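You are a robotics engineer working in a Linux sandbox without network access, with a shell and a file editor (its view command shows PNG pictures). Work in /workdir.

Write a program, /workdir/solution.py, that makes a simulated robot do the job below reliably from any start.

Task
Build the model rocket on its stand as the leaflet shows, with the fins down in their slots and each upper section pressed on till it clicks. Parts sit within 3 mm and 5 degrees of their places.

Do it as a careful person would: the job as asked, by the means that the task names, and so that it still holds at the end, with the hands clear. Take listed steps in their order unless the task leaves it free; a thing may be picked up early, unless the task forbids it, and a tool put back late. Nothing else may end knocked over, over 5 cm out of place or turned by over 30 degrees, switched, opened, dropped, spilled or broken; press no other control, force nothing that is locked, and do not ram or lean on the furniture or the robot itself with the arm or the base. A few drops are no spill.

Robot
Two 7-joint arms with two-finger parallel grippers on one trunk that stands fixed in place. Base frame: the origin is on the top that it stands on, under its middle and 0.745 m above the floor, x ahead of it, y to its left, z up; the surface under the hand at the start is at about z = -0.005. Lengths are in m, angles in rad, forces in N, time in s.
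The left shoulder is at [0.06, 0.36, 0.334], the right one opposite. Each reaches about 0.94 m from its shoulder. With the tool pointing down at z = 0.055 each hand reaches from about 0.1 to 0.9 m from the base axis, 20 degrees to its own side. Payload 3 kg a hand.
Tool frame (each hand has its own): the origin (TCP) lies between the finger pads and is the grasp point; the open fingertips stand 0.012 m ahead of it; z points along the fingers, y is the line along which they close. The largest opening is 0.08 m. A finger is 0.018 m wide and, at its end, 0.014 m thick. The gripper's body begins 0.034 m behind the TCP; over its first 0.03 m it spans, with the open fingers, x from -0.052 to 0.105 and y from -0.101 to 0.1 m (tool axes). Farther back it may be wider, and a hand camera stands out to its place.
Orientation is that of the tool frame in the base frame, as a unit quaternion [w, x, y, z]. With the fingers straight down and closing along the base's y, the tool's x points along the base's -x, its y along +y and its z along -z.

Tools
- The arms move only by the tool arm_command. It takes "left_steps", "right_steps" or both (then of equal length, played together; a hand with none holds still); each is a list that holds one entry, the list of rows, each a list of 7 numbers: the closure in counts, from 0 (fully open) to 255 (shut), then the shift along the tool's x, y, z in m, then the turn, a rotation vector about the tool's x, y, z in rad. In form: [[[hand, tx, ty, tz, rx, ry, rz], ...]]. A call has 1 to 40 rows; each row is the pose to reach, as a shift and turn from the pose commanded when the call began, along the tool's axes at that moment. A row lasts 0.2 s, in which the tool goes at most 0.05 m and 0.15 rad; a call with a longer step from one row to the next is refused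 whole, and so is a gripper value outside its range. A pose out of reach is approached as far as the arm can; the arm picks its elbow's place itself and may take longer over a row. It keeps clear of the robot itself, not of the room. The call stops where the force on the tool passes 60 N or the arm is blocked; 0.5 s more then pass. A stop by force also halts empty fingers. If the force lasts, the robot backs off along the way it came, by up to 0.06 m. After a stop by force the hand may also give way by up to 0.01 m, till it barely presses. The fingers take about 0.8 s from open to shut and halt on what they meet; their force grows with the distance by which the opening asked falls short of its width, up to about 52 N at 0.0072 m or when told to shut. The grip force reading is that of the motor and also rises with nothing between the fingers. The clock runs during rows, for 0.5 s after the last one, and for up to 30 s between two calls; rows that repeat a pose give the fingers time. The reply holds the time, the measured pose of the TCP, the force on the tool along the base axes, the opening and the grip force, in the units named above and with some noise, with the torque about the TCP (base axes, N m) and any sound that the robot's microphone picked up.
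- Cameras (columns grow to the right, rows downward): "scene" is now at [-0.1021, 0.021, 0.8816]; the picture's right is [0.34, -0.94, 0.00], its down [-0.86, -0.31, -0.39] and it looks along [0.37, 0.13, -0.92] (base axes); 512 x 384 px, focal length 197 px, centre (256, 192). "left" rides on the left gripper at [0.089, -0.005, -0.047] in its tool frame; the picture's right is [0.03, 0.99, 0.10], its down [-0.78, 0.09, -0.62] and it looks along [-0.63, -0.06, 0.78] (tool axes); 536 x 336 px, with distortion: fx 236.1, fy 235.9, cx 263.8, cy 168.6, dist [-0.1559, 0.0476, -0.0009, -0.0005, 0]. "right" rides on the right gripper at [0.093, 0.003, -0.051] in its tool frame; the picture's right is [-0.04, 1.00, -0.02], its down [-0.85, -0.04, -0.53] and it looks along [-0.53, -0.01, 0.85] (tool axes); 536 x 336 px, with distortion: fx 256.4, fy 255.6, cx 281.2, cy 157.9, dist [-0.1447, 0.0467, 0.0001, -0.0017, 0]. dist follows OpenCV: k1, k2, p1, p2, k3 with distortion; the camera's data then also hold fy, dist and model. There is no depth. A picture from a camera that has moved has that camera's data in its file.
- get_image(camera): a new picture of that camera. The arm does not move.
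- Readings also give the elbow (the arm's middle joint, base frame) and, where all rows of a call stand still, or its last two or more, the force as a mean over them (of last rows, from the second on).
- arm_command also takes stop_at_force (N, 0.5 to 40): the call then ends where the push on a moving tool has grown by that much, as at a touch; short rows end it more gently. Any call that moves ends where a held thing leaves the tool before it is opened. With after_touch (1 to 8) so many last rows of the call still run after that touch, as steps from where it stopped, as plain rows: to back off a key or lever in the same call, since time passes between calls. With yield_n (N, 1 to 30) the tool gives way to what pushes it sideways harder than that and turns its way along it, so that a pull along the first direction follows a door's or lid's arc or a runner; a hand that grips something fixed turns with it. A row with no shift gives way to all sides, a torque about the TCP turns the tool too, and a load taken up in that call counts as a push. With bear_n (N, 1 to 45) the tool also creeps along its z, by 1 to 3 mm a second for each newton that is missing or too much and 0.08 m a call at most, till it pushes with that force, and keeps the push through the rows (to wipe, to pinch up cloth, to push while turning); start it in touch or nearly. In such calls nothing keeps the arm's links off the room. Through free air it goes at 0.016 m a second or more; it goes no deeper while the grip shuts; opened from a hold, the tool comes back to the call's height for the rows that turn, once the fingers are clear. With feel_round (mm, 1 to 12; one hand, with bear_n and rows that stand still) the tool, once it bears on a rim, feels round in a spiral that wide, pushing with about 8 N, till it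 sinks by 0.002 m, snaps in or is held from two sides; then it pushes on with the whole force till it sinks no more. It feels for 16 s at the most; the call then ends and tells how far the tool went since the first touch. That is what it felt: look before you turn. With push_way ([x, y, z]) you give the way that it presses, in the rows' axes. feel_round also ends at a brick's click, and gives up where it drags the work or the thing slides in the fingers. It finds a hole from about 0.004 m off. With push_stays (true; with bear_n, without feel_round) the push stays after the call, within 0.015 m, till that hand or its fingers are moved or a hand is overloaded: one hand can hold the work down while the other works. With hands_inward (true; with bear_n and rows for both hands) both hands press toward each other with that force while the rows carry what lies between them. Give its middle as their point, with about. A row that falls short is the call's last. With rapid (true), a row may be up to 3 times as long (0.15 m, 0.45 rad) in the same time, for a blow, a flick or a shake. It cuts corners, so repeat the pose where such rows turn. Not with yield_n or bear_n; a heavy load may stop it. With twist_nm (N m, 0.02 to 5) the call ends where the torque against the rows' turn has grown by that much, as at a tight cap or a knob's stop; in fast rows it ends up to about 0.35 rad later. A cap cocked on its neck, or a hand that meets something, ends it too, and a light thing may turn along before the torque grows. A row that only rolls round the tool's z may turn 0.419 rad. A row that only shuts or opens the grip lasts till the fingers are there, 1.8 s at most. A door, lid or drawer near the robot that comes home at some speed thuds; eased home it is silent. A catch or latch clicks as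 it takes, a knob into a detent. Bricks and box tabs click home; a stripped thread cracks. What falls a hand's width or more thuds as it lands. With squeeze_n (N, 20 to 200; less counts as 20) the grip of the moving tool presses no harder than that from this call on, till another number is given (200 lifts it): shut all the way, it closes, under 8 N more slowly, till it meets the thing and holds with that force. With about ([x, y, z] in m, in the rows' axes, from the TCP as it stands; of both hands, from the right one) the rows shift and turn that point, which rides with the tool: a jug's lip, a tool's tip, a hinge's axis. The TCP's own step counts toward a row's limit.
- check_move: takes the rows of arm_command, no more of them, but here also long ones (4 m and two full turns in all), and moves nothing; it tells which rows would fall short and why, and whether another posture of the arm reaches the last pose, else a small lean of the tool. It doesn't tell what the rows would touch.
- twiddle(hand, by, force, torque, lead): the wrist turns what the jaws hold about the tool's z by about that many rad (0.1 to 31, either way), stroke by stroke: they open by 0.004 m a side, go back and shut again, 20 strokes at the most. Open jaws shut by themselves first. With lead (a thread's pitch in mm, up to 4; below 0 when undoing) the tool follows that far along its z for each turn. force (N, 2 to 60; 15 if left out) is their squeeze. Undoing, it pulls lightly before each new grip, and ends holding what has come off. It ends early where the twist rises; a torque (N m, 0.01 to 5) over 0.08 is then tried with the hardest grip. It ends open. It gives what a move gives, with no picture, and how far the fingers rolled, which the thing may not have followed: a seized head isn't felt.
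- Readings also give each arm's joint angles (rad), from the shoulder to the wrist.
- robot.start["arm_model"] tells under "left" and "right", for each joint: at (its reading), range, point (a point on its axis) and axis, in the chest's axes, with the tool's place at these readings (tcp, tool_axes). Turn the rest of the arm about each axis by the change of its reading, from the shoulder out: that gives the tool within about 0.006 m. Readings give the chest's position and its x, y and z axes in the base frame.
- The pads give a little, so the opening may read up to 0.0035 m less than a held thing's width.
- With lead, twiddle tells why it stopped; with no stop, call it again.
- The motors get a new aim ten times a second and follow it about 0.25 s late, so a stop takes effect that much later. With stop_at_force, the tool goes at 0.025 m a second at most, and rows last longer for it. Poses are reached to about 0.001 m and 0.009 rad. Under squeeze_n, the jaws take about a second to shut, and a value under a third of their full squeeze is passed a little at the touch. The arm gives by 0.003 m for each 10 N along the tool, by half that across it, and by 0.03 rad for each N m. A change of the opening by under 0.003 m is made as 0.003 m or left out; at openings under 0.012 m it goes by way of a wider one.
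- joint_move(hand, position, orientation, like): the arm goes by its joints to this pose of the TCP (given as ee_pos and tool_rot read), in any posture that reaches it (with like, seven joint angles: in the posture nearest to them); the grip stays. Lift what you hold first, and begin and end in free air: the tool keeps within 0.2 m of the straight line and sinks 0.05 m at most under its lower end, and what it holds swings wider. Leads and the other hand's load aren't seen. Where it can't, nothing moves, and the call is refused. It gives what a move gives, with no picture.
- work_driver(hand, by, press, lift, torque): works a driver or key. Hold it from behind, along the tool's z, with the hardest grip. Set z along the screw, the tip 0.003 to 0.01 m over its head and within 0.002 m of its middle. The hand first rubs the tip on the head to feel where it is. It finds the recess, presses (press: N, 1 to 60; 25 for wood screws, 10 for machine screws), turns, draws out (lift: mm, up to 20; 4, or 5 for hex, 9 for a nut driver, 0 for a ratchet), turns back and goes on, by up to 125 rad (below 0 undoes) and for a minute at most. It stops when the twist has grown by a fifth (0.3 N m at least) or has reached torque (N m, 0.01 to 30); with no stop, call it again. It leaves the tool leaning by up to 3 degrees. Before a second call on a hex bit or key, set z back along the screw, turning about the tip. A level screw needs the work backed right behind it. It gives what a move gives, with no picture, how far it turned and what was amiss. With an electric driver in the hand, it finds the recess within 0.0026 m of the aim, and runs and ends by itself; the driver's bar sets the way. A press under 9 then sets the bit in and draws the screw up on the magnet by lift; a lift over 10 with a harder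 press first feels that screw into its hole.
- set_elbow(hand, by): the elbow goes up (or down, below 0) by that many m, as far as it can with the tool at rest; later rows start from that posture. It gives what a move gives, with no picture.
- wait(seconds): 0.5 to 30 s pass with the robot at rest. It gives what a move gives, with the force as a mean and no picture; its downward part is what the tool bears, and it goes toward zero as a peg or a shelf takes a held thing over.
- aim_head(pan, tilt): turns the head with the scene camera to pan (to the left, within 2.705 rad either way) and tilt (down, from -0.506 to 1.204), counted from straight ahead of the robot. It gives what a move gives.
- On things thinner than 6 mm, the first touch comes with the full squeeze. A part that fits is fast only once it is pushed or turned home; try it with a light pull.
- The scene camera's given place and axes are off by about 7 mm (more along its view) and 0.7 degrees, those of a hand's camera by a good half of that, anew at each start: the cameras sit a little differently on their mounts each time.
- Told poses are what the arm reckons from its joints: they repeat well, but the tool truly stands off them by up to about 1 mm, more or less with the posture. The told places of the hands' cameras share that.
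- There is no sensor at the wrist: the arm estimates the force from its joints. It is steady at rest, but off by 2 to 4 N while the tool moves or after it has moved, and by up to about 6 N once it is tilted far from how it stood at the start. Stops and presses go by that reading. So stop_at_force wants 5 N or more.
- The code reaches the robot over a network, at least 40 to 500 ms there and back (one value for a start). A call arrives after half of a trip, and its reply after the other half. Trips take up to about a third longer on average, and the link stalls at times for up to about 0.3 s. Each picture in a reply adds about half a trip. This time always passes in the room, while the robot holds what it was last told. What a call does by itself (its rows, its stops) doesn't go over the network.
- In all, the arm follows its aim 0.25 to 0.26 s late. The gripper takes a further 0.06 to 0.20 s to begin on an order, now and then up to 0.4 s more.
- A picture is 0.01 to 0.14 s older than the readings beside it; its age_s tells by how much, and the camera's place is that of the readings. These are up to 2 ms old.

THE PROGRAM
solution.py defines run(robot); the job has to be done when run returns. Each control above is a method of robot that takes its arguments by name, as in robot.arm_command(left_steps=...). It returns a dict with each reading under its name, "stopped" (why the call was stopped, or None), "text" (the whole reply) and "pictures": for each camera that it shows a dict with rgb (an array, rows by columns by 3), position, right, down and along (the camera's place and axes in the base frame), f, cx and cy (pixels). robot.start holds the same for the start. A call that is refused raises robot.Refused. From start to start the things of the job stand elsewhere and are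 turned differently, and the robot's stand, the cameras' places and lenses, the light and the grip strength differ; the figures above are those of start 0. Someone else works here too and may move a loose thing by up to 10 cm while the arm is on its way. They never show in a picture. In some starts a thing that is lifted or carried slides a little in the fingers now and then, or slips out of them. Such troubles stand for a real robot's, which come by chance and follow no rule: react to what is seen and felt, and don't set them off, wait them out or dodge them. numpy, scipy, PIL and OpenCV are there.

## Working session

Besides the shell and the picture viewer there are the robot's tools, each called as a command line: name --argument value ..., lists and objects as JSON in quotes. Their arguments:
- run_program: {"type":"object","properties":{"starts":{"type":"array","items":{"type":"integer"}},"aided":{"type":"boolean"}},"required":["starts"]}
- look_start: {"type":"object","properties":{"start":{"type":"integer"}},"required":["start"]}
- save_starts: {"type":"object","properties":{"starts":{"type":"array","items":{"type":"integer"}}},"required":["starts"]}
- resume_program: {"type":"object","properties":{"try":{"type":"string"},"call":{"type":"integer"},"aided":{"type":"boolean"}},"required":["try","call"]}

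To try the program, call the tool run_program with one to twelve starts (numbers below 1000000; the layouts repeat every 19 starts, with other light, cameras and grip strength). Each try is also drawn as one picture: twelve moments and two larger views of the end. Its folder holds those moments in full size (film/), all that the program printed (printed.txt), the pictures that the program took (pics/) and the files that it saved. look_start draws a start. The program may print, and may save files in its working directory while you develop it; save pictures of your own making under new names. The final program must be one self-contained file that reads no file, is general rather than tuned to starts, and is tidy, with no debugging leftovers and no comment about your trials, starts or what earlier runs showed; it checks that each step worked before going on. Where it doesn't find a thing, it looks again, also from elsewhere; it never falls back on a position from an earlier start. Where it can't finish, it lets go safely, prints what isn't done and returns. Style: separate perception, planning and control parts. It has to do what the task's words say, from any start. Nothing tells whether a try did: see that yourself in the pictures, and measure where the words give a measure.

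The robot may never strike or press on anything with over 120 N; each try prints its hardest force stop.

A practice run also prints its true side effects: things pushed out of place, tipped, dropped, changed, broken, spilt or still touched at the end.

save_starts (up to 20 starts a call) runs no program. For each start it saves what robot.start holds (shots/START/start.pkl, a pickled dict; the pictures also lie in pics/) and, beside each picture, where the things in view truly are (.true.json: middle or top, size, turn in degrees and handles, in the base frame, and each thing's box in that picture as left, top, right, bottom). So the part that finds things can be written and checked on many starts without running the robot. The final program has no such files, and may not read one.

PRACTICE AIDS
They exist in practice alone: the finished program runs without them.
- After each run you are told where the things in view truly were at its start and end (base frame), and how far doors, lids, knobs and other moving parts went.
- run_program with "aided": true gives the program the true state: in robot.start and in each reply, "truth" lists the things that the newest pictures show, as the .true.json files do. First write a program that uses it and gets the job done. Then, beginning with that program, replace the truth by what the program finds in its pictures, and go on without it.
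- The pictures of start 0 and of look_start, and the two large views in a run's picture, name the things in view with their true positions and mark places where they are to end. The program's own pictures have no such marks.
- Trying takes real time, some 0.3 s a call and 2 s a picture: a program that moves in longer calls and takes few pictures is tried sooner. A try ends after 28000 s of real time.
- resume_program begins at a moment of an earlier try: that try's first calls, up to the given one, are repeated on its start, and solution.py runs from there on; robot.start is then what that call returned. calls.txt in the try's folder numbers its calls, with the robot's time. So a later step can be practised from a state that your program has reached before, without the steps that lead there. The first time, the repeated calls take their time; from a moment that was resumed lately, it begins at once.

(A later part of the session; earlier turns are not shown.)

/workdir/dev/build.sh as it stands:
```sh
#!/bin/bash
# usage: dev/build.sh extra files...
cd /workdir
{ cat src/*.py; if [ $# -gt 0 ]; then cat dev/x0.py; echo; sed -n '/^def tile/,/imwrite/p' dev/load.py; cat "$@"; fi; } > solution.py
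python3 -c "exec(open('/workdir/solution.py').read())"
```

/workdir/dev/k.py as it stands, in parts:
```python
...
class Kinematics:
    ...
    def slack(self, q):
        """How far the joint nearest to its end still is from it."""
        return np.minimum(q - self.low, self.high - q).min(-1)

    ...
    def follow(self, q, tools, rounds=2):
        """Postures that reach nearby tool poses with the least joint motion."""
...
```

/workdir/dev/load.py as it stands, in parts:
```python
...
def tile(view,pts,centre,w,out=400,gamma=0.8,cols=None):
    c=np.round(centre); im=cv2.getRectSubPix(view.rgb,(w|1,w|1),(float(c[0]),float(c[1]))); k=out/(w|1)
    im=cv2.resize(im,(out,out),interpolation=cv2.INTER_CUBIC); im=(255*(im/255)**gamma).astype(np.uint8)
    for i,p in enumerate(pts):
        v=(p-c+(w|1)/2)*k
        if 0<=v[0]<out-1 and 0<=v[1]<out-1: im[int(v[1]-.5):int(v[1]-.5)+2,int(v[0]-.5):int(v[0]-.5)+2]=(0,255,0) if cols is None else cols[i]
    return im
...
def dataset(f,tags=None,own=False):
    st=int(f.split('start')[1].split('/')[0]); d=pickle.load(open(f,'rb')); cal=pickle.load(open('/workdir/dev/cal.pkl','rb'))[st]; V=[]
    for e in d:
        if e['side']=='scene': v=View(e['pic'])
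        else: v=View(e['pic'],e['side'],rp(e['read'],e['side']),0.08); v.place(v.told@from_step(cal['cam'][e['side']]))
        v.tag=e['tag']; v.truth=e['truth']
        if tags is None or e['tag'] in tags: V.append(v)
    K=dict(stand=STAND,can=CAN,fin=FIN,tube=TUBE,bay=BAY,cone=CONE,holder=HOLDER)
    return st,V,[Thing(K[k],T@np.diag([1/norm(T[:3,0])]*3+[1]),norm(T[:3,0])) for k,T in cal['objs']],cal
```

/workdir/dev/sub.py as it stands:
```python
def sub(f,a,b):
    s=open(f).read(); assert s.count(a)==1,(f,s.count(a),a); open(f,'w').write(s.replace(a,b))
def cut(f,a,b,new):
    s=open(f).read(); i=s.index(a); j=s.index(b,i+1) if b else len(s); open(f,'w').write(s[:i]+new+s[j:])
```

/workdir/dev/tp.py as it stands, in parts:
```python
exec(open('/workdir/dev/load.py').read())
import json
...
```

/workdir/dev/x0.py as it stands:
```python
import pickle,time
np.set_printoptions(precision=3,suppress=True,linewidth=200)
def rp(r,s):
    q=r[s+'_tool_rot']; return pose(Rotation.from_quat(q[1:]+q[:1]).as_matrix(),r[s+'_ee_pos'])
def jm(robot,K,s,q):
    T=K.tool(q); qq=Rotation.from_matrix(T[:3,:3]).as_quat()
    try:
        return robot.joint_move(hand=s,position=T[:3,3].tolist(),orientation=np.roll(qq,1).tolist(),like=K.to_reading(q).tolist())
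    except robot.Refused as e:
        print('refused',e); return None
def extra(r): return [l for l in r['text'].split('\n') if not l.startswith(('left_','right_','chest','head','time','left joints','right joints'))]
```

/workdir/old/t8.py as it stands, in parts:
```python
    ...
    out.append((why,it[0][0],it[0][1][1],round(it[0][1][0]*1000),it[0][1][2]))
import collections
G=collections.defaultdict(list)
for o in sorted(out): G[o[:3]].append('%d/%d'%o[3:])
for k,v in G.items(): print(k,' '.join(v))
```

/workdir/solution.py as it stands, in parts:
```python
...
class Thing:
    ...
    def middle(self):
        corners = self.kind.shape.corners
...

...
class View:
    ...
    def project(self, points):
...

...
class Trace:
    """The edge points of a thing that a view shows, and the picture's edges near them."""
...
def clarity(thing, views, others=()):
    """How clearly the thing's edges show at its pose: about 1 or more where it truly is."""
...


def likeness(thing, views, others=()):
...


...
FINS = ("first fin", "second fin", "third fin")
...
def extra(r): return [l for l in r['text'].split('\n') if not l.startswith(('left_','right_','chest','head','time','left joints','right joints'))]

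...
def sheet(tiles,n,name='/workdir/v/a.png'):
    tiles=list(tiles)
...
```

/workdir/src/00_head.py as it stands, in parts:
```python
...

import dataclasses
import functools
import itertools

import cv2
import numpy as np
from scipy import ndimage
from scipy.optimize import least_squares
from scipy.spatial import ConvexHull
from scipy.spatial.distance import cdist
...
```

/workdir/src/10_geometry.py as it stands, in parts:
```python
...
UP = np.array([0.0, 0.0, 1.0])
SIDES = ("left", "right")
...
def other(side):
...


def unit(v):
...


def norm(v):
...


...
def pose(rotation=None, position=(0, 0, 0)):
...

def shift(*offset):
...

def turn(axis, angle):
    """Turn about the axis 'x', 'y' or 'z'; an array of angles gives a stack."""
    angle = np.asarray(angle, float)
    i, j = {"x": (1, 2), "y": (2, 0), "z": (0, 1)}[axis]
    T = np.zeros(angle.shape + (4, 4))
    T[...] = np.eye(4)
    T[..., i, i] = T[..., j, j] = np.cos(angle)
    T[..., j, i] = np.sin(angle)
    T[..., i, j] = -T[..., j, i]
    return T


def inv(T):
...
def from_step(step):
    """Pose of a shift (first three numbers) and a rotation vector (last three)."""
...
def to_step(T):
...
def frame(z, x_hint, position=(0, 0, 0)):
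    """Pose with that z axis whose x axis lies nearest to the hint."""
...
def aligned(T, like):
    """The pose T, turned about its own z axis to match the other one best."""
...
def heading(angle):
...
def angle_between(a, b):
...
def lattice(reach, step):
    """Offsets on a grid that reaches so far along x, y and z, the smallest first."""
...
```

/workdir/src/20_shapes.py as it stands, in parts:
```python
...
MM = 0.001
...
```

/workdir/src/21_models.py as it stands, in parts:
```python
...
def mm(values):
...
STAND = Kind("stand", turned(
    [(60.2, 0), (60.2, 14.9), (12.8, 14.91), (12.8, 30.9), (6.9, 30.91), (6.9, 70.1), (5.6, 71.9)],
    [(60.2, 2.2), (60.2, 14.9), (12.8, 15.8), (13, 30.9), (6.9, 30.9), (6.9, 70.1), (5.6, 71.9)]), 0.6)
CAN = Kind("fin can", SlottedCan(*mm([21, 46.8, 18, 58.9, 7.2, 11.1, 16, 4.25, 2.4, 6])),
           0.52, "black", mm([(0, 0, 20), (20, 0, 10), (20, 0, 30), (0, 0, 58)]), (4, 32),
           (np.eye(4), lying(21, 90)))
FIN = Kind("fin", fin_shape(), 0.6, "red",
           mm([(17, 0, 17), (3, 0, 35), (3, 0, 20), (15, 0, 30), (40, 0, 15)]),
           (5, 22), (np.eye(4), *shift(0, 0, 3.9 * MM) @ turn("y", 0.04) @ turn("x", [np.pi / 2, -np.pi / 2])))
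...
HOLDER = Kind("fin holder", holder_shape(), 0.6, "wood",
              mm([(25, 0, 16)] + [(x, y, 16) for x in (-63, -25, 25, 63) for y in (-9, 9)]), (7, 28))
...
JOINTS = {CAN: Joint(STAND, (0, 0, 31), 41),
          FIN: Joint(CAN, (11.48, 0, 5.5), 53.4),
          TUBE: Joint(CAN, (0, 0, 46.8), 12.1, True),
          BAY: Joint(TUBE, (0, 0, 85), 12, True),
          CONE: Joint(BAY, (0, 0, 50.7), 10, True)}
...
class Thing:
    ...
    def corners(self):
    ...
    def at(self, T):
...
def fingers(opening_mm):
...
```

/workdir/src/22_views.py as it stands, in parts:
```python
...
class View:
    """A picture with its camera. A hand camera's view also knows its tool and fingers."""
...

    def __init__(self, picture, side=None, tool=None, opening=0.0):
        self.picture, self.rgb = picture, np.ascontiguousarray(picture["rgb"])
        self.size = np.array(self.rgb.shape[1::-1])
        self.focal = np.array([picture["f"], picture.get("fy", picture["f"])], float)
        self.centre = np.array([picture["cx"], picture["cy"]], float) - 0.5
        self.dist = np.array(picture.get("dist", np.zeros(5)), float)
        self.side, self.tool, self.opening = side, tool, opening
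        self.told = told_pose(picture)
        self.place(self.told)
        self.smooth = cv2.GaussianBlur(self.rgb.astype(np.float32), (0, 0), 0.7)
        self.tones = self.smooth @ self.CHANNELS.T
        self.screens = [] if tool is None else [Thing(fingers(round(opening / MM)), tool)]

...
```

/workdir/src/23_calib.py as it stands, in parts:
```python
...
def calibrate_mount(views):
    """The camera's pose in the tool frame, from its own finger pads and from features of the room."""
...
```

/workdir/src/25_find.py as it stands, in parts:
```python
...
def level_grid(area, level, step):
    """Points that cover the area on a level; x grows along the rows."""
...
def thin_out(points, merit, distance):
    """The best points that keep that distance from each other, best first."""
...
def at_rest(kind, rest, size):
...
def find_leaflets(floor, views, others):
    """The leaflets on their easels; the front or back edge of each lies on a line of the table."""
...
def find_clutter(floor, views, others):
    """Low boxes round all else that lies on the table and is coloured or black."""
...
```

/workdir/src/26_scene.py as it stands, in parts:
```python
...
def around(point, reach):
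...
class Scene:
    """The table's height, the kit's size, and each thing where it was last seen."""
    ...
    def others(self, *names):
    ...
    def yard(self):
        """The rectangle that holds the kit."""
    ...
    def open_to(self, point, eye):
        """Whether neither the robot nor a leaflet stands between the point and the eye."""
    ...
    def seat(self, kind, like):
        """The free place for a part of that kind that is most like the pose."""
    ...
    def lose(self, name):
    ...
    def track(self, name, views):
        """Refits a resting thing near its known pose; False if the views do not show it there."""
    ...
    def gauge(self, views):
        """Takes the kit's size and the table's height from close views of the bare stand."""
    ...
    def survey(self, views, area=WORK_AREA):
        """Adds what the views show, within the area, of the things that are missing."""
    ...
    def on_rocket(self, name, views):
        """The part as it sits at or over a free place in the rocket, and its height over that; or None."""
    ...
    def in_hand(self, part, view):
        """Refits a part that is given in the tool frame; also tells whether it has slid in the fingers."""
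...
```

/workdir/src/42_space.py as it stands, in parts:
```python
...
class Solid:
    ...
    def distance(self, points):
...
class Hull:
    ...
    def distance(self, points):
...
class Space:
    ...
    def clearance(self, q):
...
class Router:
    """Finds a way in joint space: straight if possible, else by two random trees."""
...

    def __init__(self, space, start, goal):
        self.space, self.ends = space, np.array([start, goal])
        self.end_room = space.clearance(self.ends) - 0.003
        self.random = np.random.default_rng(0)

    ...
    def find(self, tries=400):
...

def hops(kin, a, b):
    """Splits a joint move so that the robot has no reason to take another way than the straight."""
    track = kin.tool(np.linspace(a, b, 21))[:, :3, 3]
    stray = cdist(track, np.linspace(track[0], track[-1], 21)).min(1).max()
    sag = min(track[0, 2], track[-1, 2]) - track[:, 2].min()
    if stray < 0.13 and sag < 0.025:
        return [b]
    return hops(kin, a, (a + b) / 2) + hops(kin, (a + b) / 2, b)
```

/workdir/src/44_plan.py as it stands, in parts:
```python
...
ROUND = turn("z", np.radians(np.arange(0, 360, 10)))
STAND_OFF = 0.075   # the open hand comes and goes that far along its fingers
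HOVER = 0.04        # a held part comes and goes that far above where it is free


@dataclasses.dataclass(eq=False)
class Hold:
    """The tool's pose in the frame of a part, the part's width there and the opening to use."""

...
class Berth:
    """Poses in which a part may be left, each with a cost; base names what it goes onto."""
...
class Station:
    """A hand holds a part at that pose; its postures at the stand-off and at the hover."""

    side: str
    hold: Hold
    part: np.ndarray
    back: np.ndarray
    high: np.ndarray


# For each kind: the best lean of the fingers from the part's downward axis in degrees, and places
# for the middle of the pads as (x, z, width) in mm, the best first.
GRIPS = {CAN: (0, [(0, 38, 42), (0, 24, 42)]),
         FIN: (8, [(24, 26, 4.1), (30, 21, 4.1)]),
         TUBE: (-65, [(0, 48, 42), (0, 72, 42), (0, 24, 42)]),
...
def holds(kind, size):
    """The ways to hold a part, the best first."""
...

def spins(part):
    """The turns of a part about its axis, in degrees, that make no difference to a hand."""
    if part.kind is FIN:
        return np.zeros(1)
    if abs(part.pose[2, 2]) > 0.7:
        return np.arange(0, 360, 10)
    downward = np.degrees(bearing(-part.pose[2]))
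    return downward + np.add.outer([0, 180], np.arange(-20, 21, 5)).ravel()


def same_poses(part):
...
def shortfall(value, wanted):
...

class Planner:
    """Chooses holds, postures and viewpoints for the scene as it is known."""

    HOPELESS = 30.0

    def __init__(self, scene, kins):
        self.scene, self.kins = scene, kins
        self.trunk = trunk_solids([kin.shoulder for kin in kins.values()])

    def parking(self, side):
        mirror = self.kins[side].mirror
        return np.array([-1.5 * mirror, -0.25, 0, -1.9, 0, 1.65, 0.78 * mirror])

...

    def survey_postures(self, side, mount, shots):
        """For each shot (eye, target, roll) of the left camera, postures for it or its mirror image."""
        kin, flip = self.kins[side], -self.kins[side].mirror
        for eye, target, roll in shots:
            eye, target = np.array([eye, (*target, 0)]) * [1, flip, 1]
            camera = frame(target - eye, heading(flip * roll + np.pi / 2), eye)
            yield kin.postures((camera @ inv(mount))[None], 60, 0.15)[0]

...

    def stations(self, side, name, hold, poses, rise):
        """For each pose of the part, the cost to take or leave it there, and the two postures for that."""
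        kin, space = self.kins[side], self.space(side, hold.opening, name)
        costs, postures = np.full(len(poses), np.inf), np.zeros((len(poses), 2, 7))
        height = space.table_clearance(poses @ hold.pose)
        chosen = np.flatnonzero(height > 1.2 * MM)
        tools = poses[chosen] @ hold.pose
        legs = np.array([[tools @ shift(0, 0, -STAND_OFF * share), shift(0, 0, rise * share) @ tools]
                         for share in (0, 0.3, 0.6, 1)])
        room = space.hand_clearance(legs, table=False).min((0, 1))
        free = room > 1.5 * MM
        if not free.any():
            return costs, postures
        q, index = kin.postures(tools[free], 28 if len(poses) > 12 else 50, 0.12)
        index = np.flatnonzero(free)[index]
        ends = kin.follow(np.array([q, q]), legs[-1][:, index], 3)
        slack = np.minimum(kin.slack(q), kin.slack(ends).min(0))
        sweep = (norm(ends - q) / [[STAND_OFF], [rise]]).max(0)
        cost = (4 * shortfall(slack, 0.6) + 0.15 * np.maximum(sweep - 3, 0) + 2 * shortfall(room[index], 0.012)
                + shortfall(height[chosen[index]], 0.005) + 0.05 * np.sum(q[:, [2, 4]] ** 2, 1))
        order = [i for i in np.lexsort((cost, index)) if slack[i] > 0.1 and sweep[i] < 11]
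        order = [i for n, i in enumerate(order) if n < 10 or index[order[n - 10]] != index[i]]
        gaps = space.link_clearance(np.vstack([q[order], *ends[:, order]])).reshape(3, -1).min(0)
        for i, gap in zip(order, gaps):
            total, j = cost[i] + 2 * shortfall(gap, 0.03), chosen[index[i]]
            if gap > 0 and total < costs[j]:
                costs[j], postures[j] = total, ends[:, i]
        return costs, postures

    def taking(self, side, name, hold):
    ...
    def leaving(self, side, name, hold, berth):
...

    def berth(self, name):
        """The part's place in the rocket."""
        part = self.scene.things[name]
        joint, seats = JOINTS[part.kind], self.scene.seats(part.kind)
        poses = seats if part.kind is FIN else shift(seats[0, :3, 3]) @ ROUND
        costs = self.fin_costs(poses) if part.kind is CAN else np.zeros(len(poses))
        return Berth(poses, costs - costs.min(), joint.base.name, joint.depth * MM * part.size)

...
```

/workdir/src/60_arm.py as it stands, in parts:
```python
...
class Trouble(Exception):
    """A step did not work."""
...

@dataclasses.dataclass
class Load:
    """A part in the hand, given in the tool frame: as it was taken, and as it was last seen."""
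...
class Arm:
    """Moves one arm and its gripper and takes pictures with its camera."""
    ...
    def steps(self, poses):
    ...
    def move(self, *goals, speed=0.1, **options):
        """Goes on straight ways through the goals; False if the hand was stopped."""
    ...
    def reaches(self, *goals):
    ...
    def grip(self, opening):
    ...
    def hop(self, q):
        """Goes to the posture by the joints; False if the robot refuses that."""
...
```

```bash
cd /workdir && cat > /tmp/e.py <<'E'
exec(open('/workdir/dev/sub.py').read())
f='/workdir/src/00_head.py'
sub(f,"import itertools\n","import itertools\nimport re\n")
sub(f,"import dataclasses\n","import collections\nimport dataclasses\n")
sub(f,"from scipy import ndimage\nfrom scipy.optimize import least_squares\n","")
f='/workdir/src/22_views.py'
sub(f,"def __init__(self, picture, side=None, tool=None, opening=0.0):","def __init__(self, picture, tool=None, opening=0.0):")
sub(f,"self.side, self.tool, self.opening = side, tool, opening","self.tool, self.opening = tool, opening")
sub('/workdir/dev/load.py',"View(e['pic'],e['side'],rp","View(e['pic'],rp")
f='/workdir/src/10_geometry.py'
sub(f,'''def turn(axis, angle):''','''def raised(T, height):
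    return shift(0, 0, height) @ T


def turn(axis, angle):''')
f='/workdir/src/44_plan.py'
sub(f,'''    back: np.ndarray
    high: np.ndarray
''','''    back: np.ndarray
    high: np.ndarray
    cost: float = 0.0

    @property
    def tool(self):
        return self.part @ self.hold.pose
''')
sub(f,"    if abs(part.pose[2, 2]) > 0.7:\n","    if part.stands_round:\n")
sub(f,"shift(0, 0, rise * share) @ tools]","raised(tools, rise * share)]")
sub(f,'''def spins(part):''','''def pushing_holds(part):
    """The ways to push a part down: a fin as it is carried, the others with the fingertips on their top."""
    if part.kind is FIN:
        return holds(FIN, part.size)[:30]
    top = shift(0, 0, part.kind.shape.height * part.size + 0.018)
    return [Hold(top @ turn("y", np.pi + lean), 0.0, 0.0, 10 * abs(lean)) for lean in (0, 0.15, -0.15)]


def spins(part):''')
sub(f,"    HOPELESS = 30.0\n","    AWKWARD = 3.0   # a fin that costs that much more than at the best is worth turning the can for\n")
cut(f,'    def berth(self, name):',None,'''    def berth(self, kind):
        """The places in the rocket for a part of that kind."""
        joint, seats = JOINTS[kind], self.scene.seats(kind)
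        poses, costs = seats if kind is FIN else shift(seats[0, :3, 3]) @ ROUND, 0.0
        if kind is CAN:
            costs = np.tile(self.slot_costs(poses).reshape(3, -1).sum(0), 3)
        return Berth(poses, costs - np.min(costs), joint.base.name, joint.depth * MM * self.scene.size)

    def slot_costs(self, can_poses):
        """For poses of the can, how much harder than at the best it is to bring a fin to its first slot."""
        size, joint = self.scene.size, JOINTS[FIN]
        seats = can_poses @ shift(mm(joint.seat) * size)
        fins = [name for name in self.scene.loose(FIN) if name in self.scene.things]
        costs = np.full(len(seats), 20.0)
        for hold, side in itertools.product(holds(FIN, size)[:20], SIDES):
            base = hold.cost + min([self.taking(side, name, hold)[0][0] for name in fins], default=0)
            worth = costs > base + 0.7
            if worth.any():
                later = self.leaving(side, CAN.name, hold, Berth(seats[worth], depth=joint.depth * MM * size))
                costs[worth] = np.minimum(costs[worth], base + later[0])
        return np.minimum(costs - costs.min(), self.AWKWARD)

    def pick(self, name, berth):
        """The station to take the part from so that it can be left in the berth, or None."""
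        part, best, best_cost = self.scene.things[name], None, np.inf
        for hold, side in itertools.product(holds(part.kind, part.size), SIDES):
            base = hold.cost + self.penalty(side, hold)
            if base + 0.3 > best_cost:
                continue
            costs, postures = self.taking(side, name, hold)
            if base + costs.min() < best_cost:
                later = self.leaving(side, name, hold, berth)[0]
                costs = base + costs + [(later + np.roll(berth.costs, round(spin / 10))).min()
                                        for spin in spins(part)]
                i = costs.argmin()
                if costs[i] < best_cost:
                    best, best_cost = Station(side, hold, same_poses(part)[i], *postures[i], costs[i]), costs[i]
        return best

    def penalty(self, side, hold):
        """What a choice costs for being like those that have failed."""
        return sum(1 + 3 * np.exp(-norm(to_step(inv(hold.pose) @ failed.hold.pose) * np.repeat([50, 2], 3)))
                   for failed in self.failures if failed.side == side)

    def place(self, side, name, hold, berth):
        """The station to leave a part in the berth with that hold, or None."""
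        costs, postures = self.leaving(side, name, hold, berth)
        costs = costs + berth.costs + hold.cost + [self.dislike(side, T @ hold.pose) for T in berth.poses]
        i = costs.argmin()
        return Station(side, hold, berth.poses[i], *postures[i], costs[i]) if np.isfinite(costs[i]) else None

    def dislike(self, side, tool):
        """What a tool pose costs for being near those that have failed."""
        return sum(6 * np.exp(-norm(to_step(inv(tool) @ failed.tool) * np.repeat([20, 2], 3)))
                   for failed in self.failures if failed.side == side)

    def push(self, name):
        """The station to push a part down from, or None."""
        part = self.scene.things[name]
        return cheapest(self.place(side, name, hold, Berth(same_poses(part)))
                        for hold, side in itertools.product(pushing_holds(part), SIDES))

    def free_spots(self, name, near):
        """A few places on the table with room all round, between that point and the stand."""
        scene = self.scene
        grid = level_grid(scene.yard + [[-0.08], [0.08]], scene.floor, 0.02).reshape(-1, 3)
        room = np.min([solid.distance(grid + UP * 0.02) for solid in self.space("left", 0, name).solids], 0)
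        way = norm(grid - near) + norm(grid[:, :2] - scene.yard.mean(0))
        free = (room > 0.06) & (grid[:, 0] > 0.1)
        return thin_out(grid[free], (np.minimum(room, 0.12) - 0.1 * way)[free], 0.1)[:4]

    def resting_poses(self, name, rests, near):
        """Poses of a part on the free table; those in one row are the same to a hand."""
        kind = PARTS[name]
        resting = [shift(spot) @ yaw @ at_rest(kind, rest, self.scene.size).pose
                   for spot in self.free_spots(name, near) for rest in rests for yaw in ROUND[::3]]
        return np.reshape(resting, (-1, 1, 4, 4)) @ (ROUND[:1] if kind is FIN else ROUND[::18])

    def stopover(self, name, berth):
        """A berth on the table that the part can be brought to, and from there to the given one; or None."""
        part = self.scene.things[name]
        poses = self.resting_poses(name, part.kind.rests[:1], part.middle)
        costs, limit = np.full((2, len(poses)), np.inf), np.inf
        for hold, side in itertools.product(holds(part.kind, part.size), SIDES):
            if hold.cost > limit or not len(poses):
                break
            ends = np.array([self.taking(side, name, hold)[0].min() + self.penalty(side, hold),
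                             self.leaving(side, name, hold, berth)[0].min()]) + hold.cost
            if (ends < np.median(costs, 1)).any():
                there = self.leaving(side, name, hold, Berth(poses.reshape(-1, 4, 4)))[0]
                costs = np.minimum(costs, ends[:, None] + there.reshape(len(poses), -1).min(1))
                if np.isfinite(costs.sum(0).min()):
                    limit = min(limit, hold.cost + 0.7)
        return Berth(poses[costs.sum(0).argmin()]) if np.isfinite(limit) else None


''')
sub(f,'''class Planner:''','''def cheapest(stations):
    return min(filter(None, stations), key=lambda station: station.cost, default=None)


class Planner:''')
sub(f,"        self.scene, self.kins = scene, kins\n","        self.scene, self.kins, self.failures = scene, kins, []\n")
cut(f,'    def survey_postures','    def stations','''    def survey_postures(self, side, mount):
        """For each shot of the survey, the postures that take it."""
        kin, flip = self.kins[side], -self.kins[side].mirror
        for eye, target, roll in SURVEY[::flip]:
            eye, target = np.array([eye, (*target, 0)]) * [1, flip, 1]
            camera = frame(target - eye, heading(flip * roll + np.pi / 2), eye)
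            yield kin.postures((camera @ inv(mount))[None], 60, 0.15)[0]

    def lookouts(self, side, mount, target, distance, suits):
        """Postures from which the hand's camera sees the target, along a way from it that suits."""
        cameras = []
        for slope, angle in itertools.product((0.75, 1.0, 1.25), np.arange(12) * np.pi / 6):
            way = heading(angle) * np.cos(slope) + UP * np.sin(slope)
            eye = target + way * distance
            if suits(way) and self.scene.open_to(target, eye):
                cameras.append(frame(-way, heading(angle - np.pi / 2), eye))
        return self.kins[side].postures(np.reshape(cameras, (-1, 4, 4)) @ inv(mount), 24, 0.25)[0]

''')
sub(f,'''HOVER = 0.04        # a held part comes and goes that far above where it is free
''','''HOVER = 0.04        # a held part comes and goes that far above where it is free

# Where the left hand's camera looks over the table from, at which spot, and its roll.
SURVEY = (((0.5, 0.12, 0.58), (0.48, 0.1), 0), ((0.3, 0.04, 0.48), (0.22, 0.08), -1.57),
          ((0.42, 0.35, 0.58), (0.47, 0.3), 0.6), ((0.36, 0.6, 0.55), (0.36, 0.55), 0))
''')
E
python3 /tmp/e.py
cat > src/64_body.py <<'E'
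# ======================================================================================
# CONTROL: getting about and looking round
# ======================================================================================

class Body:
    """Both arms. One works while the other is parked."""

    def __init__(self, robot):
        readings = dict(robot.start)
        self.arms = {side: Arm(robot, side, readings) for side in SIDES}
        self.scene = Scene([arm.kin.shoulder for arm in self.arms.values()])
        self.planner = Planner(self.scene, {side: arm.kin for side, arm in self.arms.items()})

    def space(self, arm):
        load = arm.load and arm.load.seen
        return self.planner.space(arm.side, arm.width, load=load, other_q=self.arms[other(arm.side)].q)

    def parked(self, arm):
        return norm((arm.tool - arm.kin.tool(self.planner.parking(arm.side)))[:3, 3]) < 0.02

    def park(self, arm):
        if not self.parked(arm):
            self.steer(arm, self.planner.parking(arm.side))

    def travel(self, arm, goal):
        self.park(self.arms[other(arm.side)])
        self.steer(arm, goal)

    def steer(self, arm, goal):
        """Brings the arm to a posture through free space, with a new way whenever it strays."""
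        space = self.space(arm)
        for attempt in range(4):
            way = Router(space, arm.q, goal, attempt).find()
            if way is None:
                break
            for q in (q for a, b in zip(way, way[1:]) for q in hops(arm.kin, a, b, 4 / 2 ** attempt)):
                if not arm.hop(q) or abs(arm.q - q).max() > 0.4:
                    break
            if abs(arm.aim - arm.kin.tool(goal)).max() < MM:
                return
        raise Trouble(f"the {arm.side} arm finds no way")

    def ranked(self, arm, postures):
        """The free ones of the postures as (cost, arm, posture); the nearer and freer, the cheaper."""
        room = self.space(arm).clearance(postures)
        costs = norm(postures - arm.q) + 2 * self.parked(arm) + 10 * shortfall(room, 0.04)
        costs += 4 * shortfall(arm.kin.slack(postures), 0.6) + 0.3 * np.sum(postures[:, [2, 4]] ** 2, 1)
        return [(costs[i], arm, postures[i]) for i in np.flatnonzero(room > 0.015)]

    def look_from(self, choices):
        """A view from one of the cheapest of the ranked postures, in a list; empty if none is reached."""
        for _, arm, q in sorted(choices, key=lambda choice: choice[0])[:15:5]:
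            try:
                self.travel(arm, q)
                return [self.look(arm)]
            except Dropped:
                raise
            except Trouble as trouble:
                print(f"Trying another viewpoint: {trouble}.")
        return []

    def look(self, arm):
        """A view from the arm's camera. A held part is refitted in it, and hides what is behind."""
        view, load = arm.look(), arm.load
        if load:
            load.seen, slid = self.scene.in_hand(load.taken, view)
            load.taken = load.seen if slid else load.taken
            view.screens.append(load.seen.at(view.tool @ load.seen.pose))
        return view

    def look_at(self, target, distance, count=3, suits=lambda way: True):
        """Up to that many views of the target from different sides."""
        arms = [arm for arm in self.arms.values() if arm.load] or self.arms.values()
        views = []

        def fresh(way):
            return suits(way) and all(angle_between(way, view.eye - target) > 0.65 for view in views)

        for far in (1, 1, 1, 1.3, 1.6, 2)[3 - count:]:
            if len(views) < count:
                views += self.look_from([choice for arm in arms for choice in self.ranked(
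                    arm, self.planner.lookouts(arm.side, arm.mount, target, distance * far, fresh))])
        return views

    def overview(self, arm):
        """Views of the arm's half of the table from high above."""
        return [view for postures in self.planner.survey_postures(arm.side, arm.mount)
                for view in self.look_from(self.ranked(arm, postures))]

    def explore(self):
        """Calibrates the hands' cameras and finds the kit and what stands round it."""
        scene, views = self.scene, {}
        for side, arm in self.arms.items():
            arm.move(raised(arm.aim, max(0.01, 0.47 - arm.aim[2, 3])), speed=0.2)
            views[side] = [arm.look()]
        for side, arm in self.arms.items():
            views[side] += self.overview(arm)
            arm.mount = calibrate_mount(views[side])
            for view in views[side]:
                view.place(view.tool @ arm.mount)
        views = sum(views.values(), [])
        scene.leaflets = find_leaflets(scene.floor, views, scene.robot)
        scene.survey(views)
        scene.clutter = find_clutter(scene.floor, views, scene.others())
        self.search(STAND.name)
        scene.gauge(self.close_views(STAND.name))

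    def close_views(self, name):
        """Close views that show the thing; it is searched for if it is not where it was."""
        for _ in range(3):
            views = self.look_at(self.scene.things[name].middle, 0.19)
            if views and self.scene.track(name, views):
                return views
            self.scene.lose(name)
            self.search(name)
        raise Trouble(f"the {name} cannot be made out")

    def search(self, name):
        """Looks for a missing thing: where it was last seen, then all over the table, then into its corners."""
        scene = self.scene
        hint = scene.lost.get(name) or name in FINS and scene.things.get(HOLDER.name)
        if name not in scene.things and hint:
            self.search_round(hint.middle)
        if name not in scene.things:
            scene.survey([view for arm in self.arms.values() for view in self.overview(arm)])
        for spot in itertools.product((0.35, 0.1), (0, 0.2, -0.2, 0.5, -0.5)):
            if name not in scene.things:
                self.search_round(np.array(spot))
        if name not in scene.things:
            raise Stuck(f"{name} is nowhere to be seen")

    def search_round(self, spot):
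        views = self.look_at(np.r_[spot[:2], self.scene.floor + 0.02], 0.33)
        if views:
            self.scene.survey(views, around(spot, 0.2))


E
cat > src/70_job.py <<'E'
# ======================================================================================
# CONTROL: joining a held part to the rocket
# ======================================================================================

class Joiner:
    """Brings the part in an arm's hand from above its place down into the rocket."""

    PECKS = 16
    ENTRY = 0.0065   # a part that sinks that far past the rim of its base has entered

    def __init__(self, body, arm, station):
        self.body, self.scene, self.arm, self.load = body, body.scene, arm, arm.load
        self.kind, self.like = PARTS[arm.load.name], station.part
        self.joint = JOINTS[self.kind]
        self.depth = self.joint.depth * MM * self.scene.size

    @property
    def mouth(self):
        """The part's pose as it is about to enter."""
        return raised(self.scene.seat(self.kind, self.like), self.depth)

    def tool_over(self, gap):
        return raised(self.mouth, gap) @ inv(self.load.seen.pose)

    def offset(self, tool):
        """Where the part's foot is from the mouth, for that pose of the tool."""
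        return (tool @ self.load.seen.pose - self.mouth)[:3, 3]

    def look(self, earlier=()):
        view = self.body.look(self.arm)
        if not self.scene.track(self.joint.base.name, [*earlier, view]):
            raise Moved(self.joint.base.name)
        return view

    def line_up(self):
        views = []
        for gap in (0.022, 0.006):
            if not self.arm.move(self.tool_over(gap), stop_at_force=8):
                raise Trouble(f"{self.load.name} has met something above its place")
            views.append(self.look(views))

    def miss_in_touch(self):
        """How far the part is off sideways while it rests on the rim, which settles how far off the camera it is."""
        view = self.look()
        offset, ray = self.offset(view.tool), unit(self.mouth[:3, 3] - view.eye)
        return (offset - ray * ray[2] * offset[2] / (ray[2] ** 2 + 0.13)) * [1, 1, 0]

    def enter(self):
        """Lowers the part gently; where it lands on the rim, lifts it and tries the next likeliest spot."""
        arm, play = self.arm, (0.4 if self.kind is FIN else 1.4) * MM
        spots = lattice([4 * play, 4 * play, 0], play / 3)
        belief = (1 + (norm(spots) / play) ** 2) ** -2.0
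        target, goal = spots[0], self.tool_over(0)
        for _ in range(self.PECKS):
            arm.move(raised(goal, 0.003))
            arm.move(raised(goal, -self.ENTRY), speed=0.006, stop_at_force=5)
            if self.offset(arm.tool)[2] < -0.6 * self.ENTRY:
                return
            miss = self.miss_in_touch()
            belief *= 1 - 0.9 * np.exp(-(norm(spots - miss) / play) ** 4)
            foot = (self.offset(arm.aim) + 0.8 * (target - miss) - target) * [1, 1, 0]
            target = spots[(np.exp(-(cdist(spots, spots) / play) ** 2) @ belief).argmax()]
            goal = shift(foot + target) @ self.tool_over(0)
            arm.move(raised(arm.aim, 0.003))
        raise Trouble(f"{self.load.name} does not go in")

    def lower(self):
        """Guides the part down till it stops."""
        for force in (8, 10, 12):
            way = self.depth + self.offset(self.arm.aim)[2] + 0.008
            if self.arm.move(raised(self.arm.aim, -way), speed=0.01, stop_at_force=force):
                raise Trouble(f"{self.load.name} has met no seat")
            if self.depth + self.offset(self.arm.tool)[2] < 0.0035:
                return

    def back_out(self):
        self.arm.move(raised(self.arm.aim, HOVER - self.offset(self.arm.aim)[2]), speed=0.04)


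def press(arm):
    """Pushes down harder and harder till something clicks; False if nothing does."""
    clicks = arm.clicks
    for force in (20, 32, 40):
        if arm.move(raised(arm.aim, -0.018), speed=0.006, stop_at_force=force) or arm.clicks > clicks:
            return arm.clicks > clicks
    touch, resting = arm.aim, arm.force[2]
    for depth in np.arange(5, 19) * MM:
        if not arm.move(raised(touch, -depth), speed=0.01) or arm.clicks > clicks or arm.force[2] - resting > 48:
            break
    arm.move(touch, speed=0.03)
    return arm.clicks > clicks


# ======================================================================================
# CONTROL: the job
# ======================================================================================

class Builder:
    """Builds the rocket part by part, in the leaflet's order."""

    ATTEMPTS = 9

    def __init__(self, robot):
        self.body = Body(robot)
        self.arms, self.scene, self.planner = self.body.arms, self.body.scene, self.body.planner

    def build(self):
        self.body.explore()
        for kind in PARTS.values():
            self.planner.failures.clear()
            if not any(self.attempt(kind) for _ in range(self.ATTEMPTS)):
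                raise Stuck(f"the {kind.name} could not be fitted")

    def attempt(self, kind):
        """One go at fitting a part of that kind; True if it is in the rocket afterwards."""
        name, station, berth = self.choose(kind)
        arm, clicks = self.arms[station.side], self.arms[station.side].clicks
        try:
            self.take(arm, name, station)
            if berth.base is None:
                self.put_down(arm, berth)
                return False
            self.join(arm)
            self.let_go(arm)
        except Moved as moved:
            print(f"Looking again: {moved}.")
            self.set_aside(arm)
            return False
        except Dropped as dropped:
            print(f"Looking again: {dropped}.")
            self.let_go(arm)
        except Trouble as trouble:
            print(f"Trying another way: {trouble}.")
            self.planner.failures.append(station)
            self.set_aside(arm)
            return False
        return self.confirm(name, arm.clicks > clicks)

    def choose(self, kind):
        """Which part to take next, from which station, and where to bring it."""
        names = self.scene.loose(kind)
        for name in (STAND.name, *names):
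            self.body.search(name)
        berth = self.planner.berth(kind)
        stations = {self.planner.pick(name, berth): name for name in names}
        if cheapest(stations):
            return stations[cheapest(stations)], cheapest(stations), berth
        for name in names:
            stopover = self.planner.stopover(name, berth)
            station = stopover and self.planner.pick(name, stopover)
            if station:
                return name, station, stopover
        raise Stuck(f"no hand can bring the {kind.name} to its place")

    def reach(self, arm, name, station):
        """Brings the open hand to the station, keeping the part in view on the way."""
        hold = inv(self.scene.things[name].pose) @ station.tool
        arm.grip(station.hold.opening)
        self.body.travel(arm, station.back)
        if not arm.reaches(station.tool):
            raise Trouble(f"the {arm.side} arm does not reach {name}")
        views = []
        for back in (0.035, 0.0):
            views.append(arm.look())
            if not self.scene.track(name, views):
                self.scene.lose(name)
                raise Moved(name)
            goal = self.scene.things[name].pose @ hold
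            if (abs(to_step(inv(station.tool) @ goal)) > [0.008] * 3 + [0.12] * 3).any():
                raise Moved(name)
            arm.move(*[goal @ shift(0, 0, -back - lead) for lead in (0.03, 0)], stop_at_force=8)
            if norm((arm.tool - goal)[:3, 3]) > back + 0.003:
                raise Trouble(f"the hand has met something before {name}")

    def take(self, arm, name, station):
        """Grips the part, lifts it and sees how it lies in the fingers."""
        hold = station.hold
        self.reach(arm, name, station)
        part = self.scene.things[name]
        arm.grip(0.0)
        if abs(arm.width - hold.width + MM) > 2 * MM + 0.1 * hold.width:
            raise Trouble(f"the fingers have not closed on {name}")
        self.scene.things.pop(name)
        arm.load = Load(name, hold, *[part.at(between_pads(inv(arm.tool) @ part.pose, hold.pose))] * 2)
        arm.move(raised(arm.aim, 0.015), speed=0.03)
        arm.move(raised(arm.aim, HOVER + 0.005))
        self.body.look(arm)

    def carry(self, arm, berth):
        """Brings the held part over one of the berth's poses and returns that station."""
        load = arm.load
        for _ in range(4):
            hold = dataclasses.replace(load.hold, pose=inv(load.seen.pose))
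            station = self.planner.place(arm.side, load.name, hold, berth)
            if station is None:
                break
            self.body.travel(arm, station.high)
            self.body.look(arm)
            slid = (abs(to_step(load.seen.pose @ hold.pose)) > [0.004] * 3 + [0.06] * 3).any()
            if not slid and arm.reaches(station.tool):
                return station
            if not slid:
                self.planner.failures.append(station)
        raise Trouble(f"{load.name} cannot be brought there as it is held")

    def join(self, arm):
        """Fits the held part into the rocket, pressing it on if it is one that clicks."""
        kind, clicks = PARTS[arm.load.name], arm.clicks
        for last in (False, False, True):
            joiner = Joiner(self.body, arm, self.carry(arm, self.planner.berth(kind)))
            try:
                joiner.line_up()
                joiner.enter()
                joiner.lower()
                break
            except Dropped:
                raise
            except Trouble as trouble:
                joiner.back_out()
                if last or not isinstance(trouble, Moved):
                    raise
                print(f"Looking again: {trouble}.")
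                self.body.close_views(STAND.name)
        if JOINTS[kind].clicks and arm.clicks == clicks:
            press(arm)

    def put_down(self, arm, berth):
        station = self.carry(arm, berth)
        arm.move(raised(station.tool, 0.008), stop_at_force=8)
        arm.move(raised(station.tool, -0.006), speed=0.008, stop_at_force=5)
        self.let_go(arm)

    def let_go(self, arm):
        """Opens the fingers and draws the hand back. The part is noted where it was held."""
        load, arm.load = arm.load, None
        self.scene.things[load.name] = load.seen.at(arm.tool @ load.seen.pose)
        arm.grip(load.hold.opening)
        self.draw_back(arm)

    def draw_back(self, arm):
        """Moves the hand back along its fingers, as far as the stand-off if there is room."""
        tools = np.array([arm.aim @ shift(0, 0, -back) for back in np.linspace(0, STAND_OFF, 6)])
        q = arm.kin.follow(np.tile(arm.q, (len(tools), 1)), tools, 3)
        room = self.body.space(arm).clearance(q)
        free = np.cumprod((room >= min(room[0] - MM, 2 * MM)) & (arm.kin.slack(q) > 0.05))
        if room[0] < Router.ROOM and free.sum() > 1:
            arm.move(tools[free.sum() - 1], speed=0.06)

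    def set_aside(self, arm):
        """Frees the hand after a failure: a part that it still holds goes onto the table."""
        if arm.load is None:
            arm.grip(max(arm.opening, min(arm.width + 0.012, arm.FULL_OPENING)))
            self.draw_back(arm)
            return
        name = arm.load.name
        poses = self.planner.resting_poses(name, PARTS[name].rests, arm.tool[:3, 3])
        try:
            self.put_down(arm, Berth(poses.reshape(-1, 4, 4)))
        except Dropped:
            self.let_go(arm)
            self.scene.lose(name)

    def inspect(self, name):
        """Looks for the part on the rocket; its height over its place, or None if it is not there."""
        scene, part, views = self.scene, self.scene.things[name], []
        target = part.at(scene.seat(part.kind, part.pose)).middle
        if norm((part.middle - target)[:2]) > 0.03:
            return None
        for count in (1, 2):
            views += self.body.look_at(target, 0.19, count, lambda way: way[2] < 0.85 and (
                part.kind is not FIN or abs(way @ part.pose[:3, 1]) > 0.35))
            scene.track(STAND.name, views)
            found = views and scene.on_rocket(name, views)
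            if found:
                scene.things[name] = found[0]
                return found[1]
        return None

    def confirm(self, name, clicked):
        """Checks that a part that was let go sits in the rocket, and pushes it home if need be."""
        loose = JOINTS[PARTS[name]].clicks and not clicked
        for _ in range(3):
            height = self.inspect(name)
            if height is None:
                self.scene.lose(name)
                return False
            if height < 0.0025 and not loose:
                self.scene.built.append(name)
                return True
            loose &= not self.push_home(name)
        return False

    def push_home(self, name):
        """Pushes down a part that sits too high; tells whether it clicked."""
        station = self.planner.push(name)
        if station is None:
            return False
        arm = self.arms[station.side]
        clicks = arm.clicks
        self.reach(arm, name, station)
        arm.grip(0.0)
        arm.move(raised(arm.aim, -0.06), speed=0.01, stop_at_force=12)
        if JOINTS[PARTS[name]].clicks and arm.clicks == clicks:
            press(arm)
        arm.grip(station.hold.opening)
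        self.draw_back(arm)
        return arm.clicks > clicks

    def withdraw(self):
        for arm in self.arms.values():
            if arm.load:
                self.set_aside(arm)
            self.body.park(arm)


def run(robot):
    builder = Builder(robot)
    try:
        builder.build()
        print("The rocket is built.")
    except (Trouble, Stuck) as trouble:
        left = [name for name in PARTS if name not in builder.scene.built]
        print(f"Not done: {', '.join(left)} not fitted, as {trouble}.")
    builder.withdraw()
E
cat > /tmp/e.py <<'E'
exec(open('/workdir/dev/sub.py').read())
f='/workdir/src/60_arm.py'
sub(f,'''@dataclasses.dataclass
class Load:''','''class Moved(Trouble):
    """A thing is not where it was last seen."""

    def __init__(self, name):
        super().__init__(f"{name} is not where it was")


class Stuck(Exception):
    """The job cannot go on."""


@dataclasses.dataclass
class Load:''')
f='/workdir/src/42_space.py'
sub(f,"def __init__(self, space, start, goal):","def __init__(self, space, start, goal, seed):")
sub(f,"default_rng(0)","default_rng(seed)")
sub(f,"def hops(kin, a, b):","def hops(kin, a, b, longest):")
sub(f,"if stray < 0.13 and sag < 0.025:","if stray < 0.13 and sag < 0.025 and abs(b - a).max() < longest:")
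sub(f,"hops(kin, a, (a + b) / 2) + hops(kin, (a + b) / 2, b)","hops(kin, a, (a + b) / 2, longest) + hops(kin, (a + b) / 2, b, longest)")
f='/workdir/src/44_plan.py'
sub(f,'''def spins(part):''','''def between_pads(seen, hold):
    """A part's pose in the tool frame once the pads have centred it, from its pose before and the hold."""
    spin = inv(aligned(seen, inv(hold))) @ seen
    return from_step(to_step(seen @ inv(spin) @ hold) * [1, 0, 1, 0, 1, 0]) @ inv(hold) @ spin


def spins(part):''')
E
python3 /tmp/e.py; dev/build.sh
```

```text
(no output)
```

```bash
cd /workdir && cat > /tmp/e.py <<'E'
exec(open('/workdir/dev/sub.py').read())
f='/workdir/src/44_plan.py'
cut(f,'def between_pads','def spins','''def between_pads(part, hold):
    """A part that is given in the tool frame, as it lies once the pads have centred it."""
    spin = np.eye(4) if part.kind is FIN else inv(aligned(part.pose, inv(hold.pose))) @ part.pose
    slip = to_step(part.pose @ inv(spin) @ hold.pose) * [1, 0, 1, 0, 1, 0]
    return part.at(from_step(slip) @ inv(hold.pose) @ spin)


''')
sub('/workdir/src/70_job.py',"""        arm.load = Load(name, hold, *[part.at(between_pads(inv(arm.tool) @ part.pose, hold.pose))] * 2)
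""","""        part = between_pads(part.at(inv(arm.tool) @ part.pose), hold)
        arm.load = Load(name, hold, part, part)
""")
E
python3 /tmp/e.py
cat > dev/trace.py <<'E'
# development-only logging
import traceback
LOG=[]; TILES=[]; EVENTS=[]; NOW={}; VIEWS=[]
_print=print
def say(*a): _print('%6.1f'%NOW.get('t',0),*a)
def print(*a): EVENTS.append('%.0f '%NOW.get('t',0)+' '.join(map(str,a))); say('>>>',*a)
def wrapm(cls,name):
    def deco(f):
        old=getattr(cls,name); setattr(cls,name,lambda self,*a,**k: f(old,self,*a,**k))
    return deco
def mmv(v): return (np.asarray(v)*1000).round(1).tolist()
def dump(t): return (t.kind.name,t.pose,t.size)
def addtile(th,views,others,label):
    for v in views[-1:]:
        p=Trace(v,th,others).pixels; c=v.project(th.corners).clip([0,0],v.size)
        im=tile(v,p[::2],(c.min(0)+c.max(0))/2,int(np.ptp(c,axis=0).max()+50),300,.7)
        cv2.putText(im,'%d %s'%(len(LOG),label),(2,14),0,.45,(255,255,0),1); TILES.append(im)
def record(what,scene,name,views,before,after):
    LOG.append(dict(what=what,name=name,views=[v.number for v in views],screens=[[dump(t) for t in v.screens[1:]] for v in views],before=before and dump(before),after=after and dump(after),things={n:dump(t) for n,t in scene.things.items()},built=list(scene.built),floor=scene.floor,size=scene.size,leaflets=[dump(t) for t in scene.leaflets],t=NOW['t']))
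@wrapm(Arm,'note')
def _(old,self,r):
    NOW['t']=r['time_s']; NOW['n']=NOW.get('n',0)+1; out=old(self,r)
    x=[l[:200] for l in extra(r) if 'changed by as much' not in l and not l.startswith('truth')]
    if x: say('   reply',NOW['n'],x)
    if any('heard' in l and 'snap' not in l for l in x): EVENTS.append('%.0f %s'%(NOW['t'],[l for l in x if 'heard' in l]))
    return out
@wrapm(Arm,'reaches')
def _(old,self,*g):
    NOW['n']+=1; t=self.robot.check_move(**self.steps(g))['text']
    if 'fall short' in t: say('   check',t[:250])
    return 'fall short' not in t
@wrapm(Arm,'hop')
def _(old,self,q):
    out=old(self,q)
    if not out: say('   REFUSED hop',self.side,self.q,q); EVENTS.append('%.0f refused'%NOW['t'])
    elif abs(self.q-q).max()>.3: say('   hop dev',self.side,self.q,q)
    return out
@wrapm(Arm,'look')
def _(old,self):
    v=old(self); v.number=len(VIEWS); VIEWS.append(v); NOW['n']+=1; return v
@wrapm(Scene,'track')
def _(old,self,name,views):
    b=self.things[name]; out=old(self,name,views); a=self.things[name]; o=self.others(name)
    say('track',len(LOG),name,out,mmv(a.middle-b.middle),np.degrees(to_step(a.pose@inv(b.pose))[3:]).round(1).tolist(),'like %.2f'%likeness(a,views,o))
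    addtile(a,views,o,'track '+name); record('track',self,name,views,b,a); return out
@wrapm(Scene,'gauge')
def _(old,self,views):
    b=(self.floor,self.size); t=self.things['stand']; old(self,views); say('gauge',np.round(b,4),'->','%.4f %.4f'%(self.floor,self.size),self.things['stand'].middle); record('gauge',self,'stand',views,t,self.things['stand'])
@wrapm(Scene,'survey')
def _(old,self,views,*a):
    b=set(self.things); record('survey',self,None,views,None,None); LOG[-1].update(lost={n:dump(t) for n,t in self.lost.items()},area=a); old(self,views,*a); say('survey',len(LOG)-1,len(views),{n:t.middle.round(3).tolist() for n,t in self.things.items() if n not in b},'missing',[n for n in KIT if n not in self.things])
@wrapm(Scene,'on_rocket')
def _(old,self,name,views):
    out=old(self,name,views); o=self.others(name)
    say('on_rocket',len(LOG),name,out and ('h %.1f like %.2f'%(out[1]*1000,likeness(out[0],views,o)),mmv((out[0].pose-self.seat(out[0].kind,out[0].pose))[:2,3])))
    addtile(out[0] if out else self.things[name],views,o,'seat '+name); record('on_rocket',self,name,views,None,out and out[0]); return out
@wrapm(Scene,'in_hand')
def _(old,self,part,view):
    a,slid=old(self,part,view); w=a.at(view.tool@a.pose); o=self.others()
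    say('in_hand',len(LOG),part.kind.name,'SLID' if slid else '',mmv((a.pose-part.pose)[:3,3]),np.degrees(to_step(a.pose@inv(part.pose))[3:]).round(1).tolist(),'clar %.2f'%clarity(w,[view],o),'w',view.opening)
    if slid: EVENTS.append('%.0f slid %s %s'%(NOW['t'],part.kind.name,mmv(to_step(a.pose@inv(part.pose))[[0,2,4]])))
    addtile(w,[view],o,'hand'); record('in_hand',self,part.kind.name,[view],part,a); return a,slid
@wrapm(Builder,'choose')
def _(old,self,kind):
    t=time.process_time(); n,s,b=old(self,kind); say('=== CHOOSE call',NOW['n'],n,s.side,'lean %.0f hold %.1f cost %.1f'%(np.degrees(np.arctan2(-s.hold.pose[0,2],-s.hold.pose[2,2])),s.hold.cost,s.cost),b.base,'%.0fs'%(time.process_time()-t)); return n,s,b
@wrapm(Joiner,'miss_in_touch')
def _(old,self):
    b=self.offset(self.arm.tool); m=old(self); NOW['pecks']=NOW.get('pecks',0)+1; say('  peck',mmv(b),'seen',mmv(self.offset(self.arm.tool)),'miss',mmv(m@self.mouth[:3,:3])); return m
@wrapm(Joiner,'enter')
def _(old,self):
    NOW['pecks']=0
    try: old(self); say('  entered',mmv(self.offset(self.arm.tool)@self.mouth[:3,:3]))
    finally: NOW.setdefault('P',[]).append(NOW['pecks'])
@wrapm(Joiner,'lower')
def _(old,self):
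    old(self); say('  lowered',mmv(self.offset(self.arm.tool)+UP*self.depth))
@wrapm(Arm,'move')
def _(old,self,*g,**k):
    out=old(self,*g,**k)
    if not out and k.get('stop_at_force')!=5: say('   stop',k,mmv((self.tool-g[-1])[:3,3]),self.force)
    return out
_run=run
def run(robot):
    t=time.process_time()
    try: _run(robot)
    except Exception: EVENTS.append(traceback.format_exc()[-900:]); traceback.print_exc()
    for i in range(0,len(TILES),24): sheet(TILES[i:i+24],6,f'fit{i//24}.jpg')
    pickle.dump(dict(log=LOG,views=[dict(pic=dict(v.picture,rgb=cv2.imencode('.png',v.rgb)[1]),tool=v.tool,pose=v.pose,opening=v.opening) for v in VIEWS]),open('log.pkl','wb'))
    _print(' '*2500); _print('t %.0f cpu %.0f calls %d pics %d pecks %s'%(NOW['t'],time.process_time()-t,NOW['n'],len(VIEWS),NOW.get('P'))); _print('\n'.join(EVENTS[-14:]))
E
dev/build.sh dev/trace.py && wc solution.py
```

```text
  2493  13805 117658 solution.py
```

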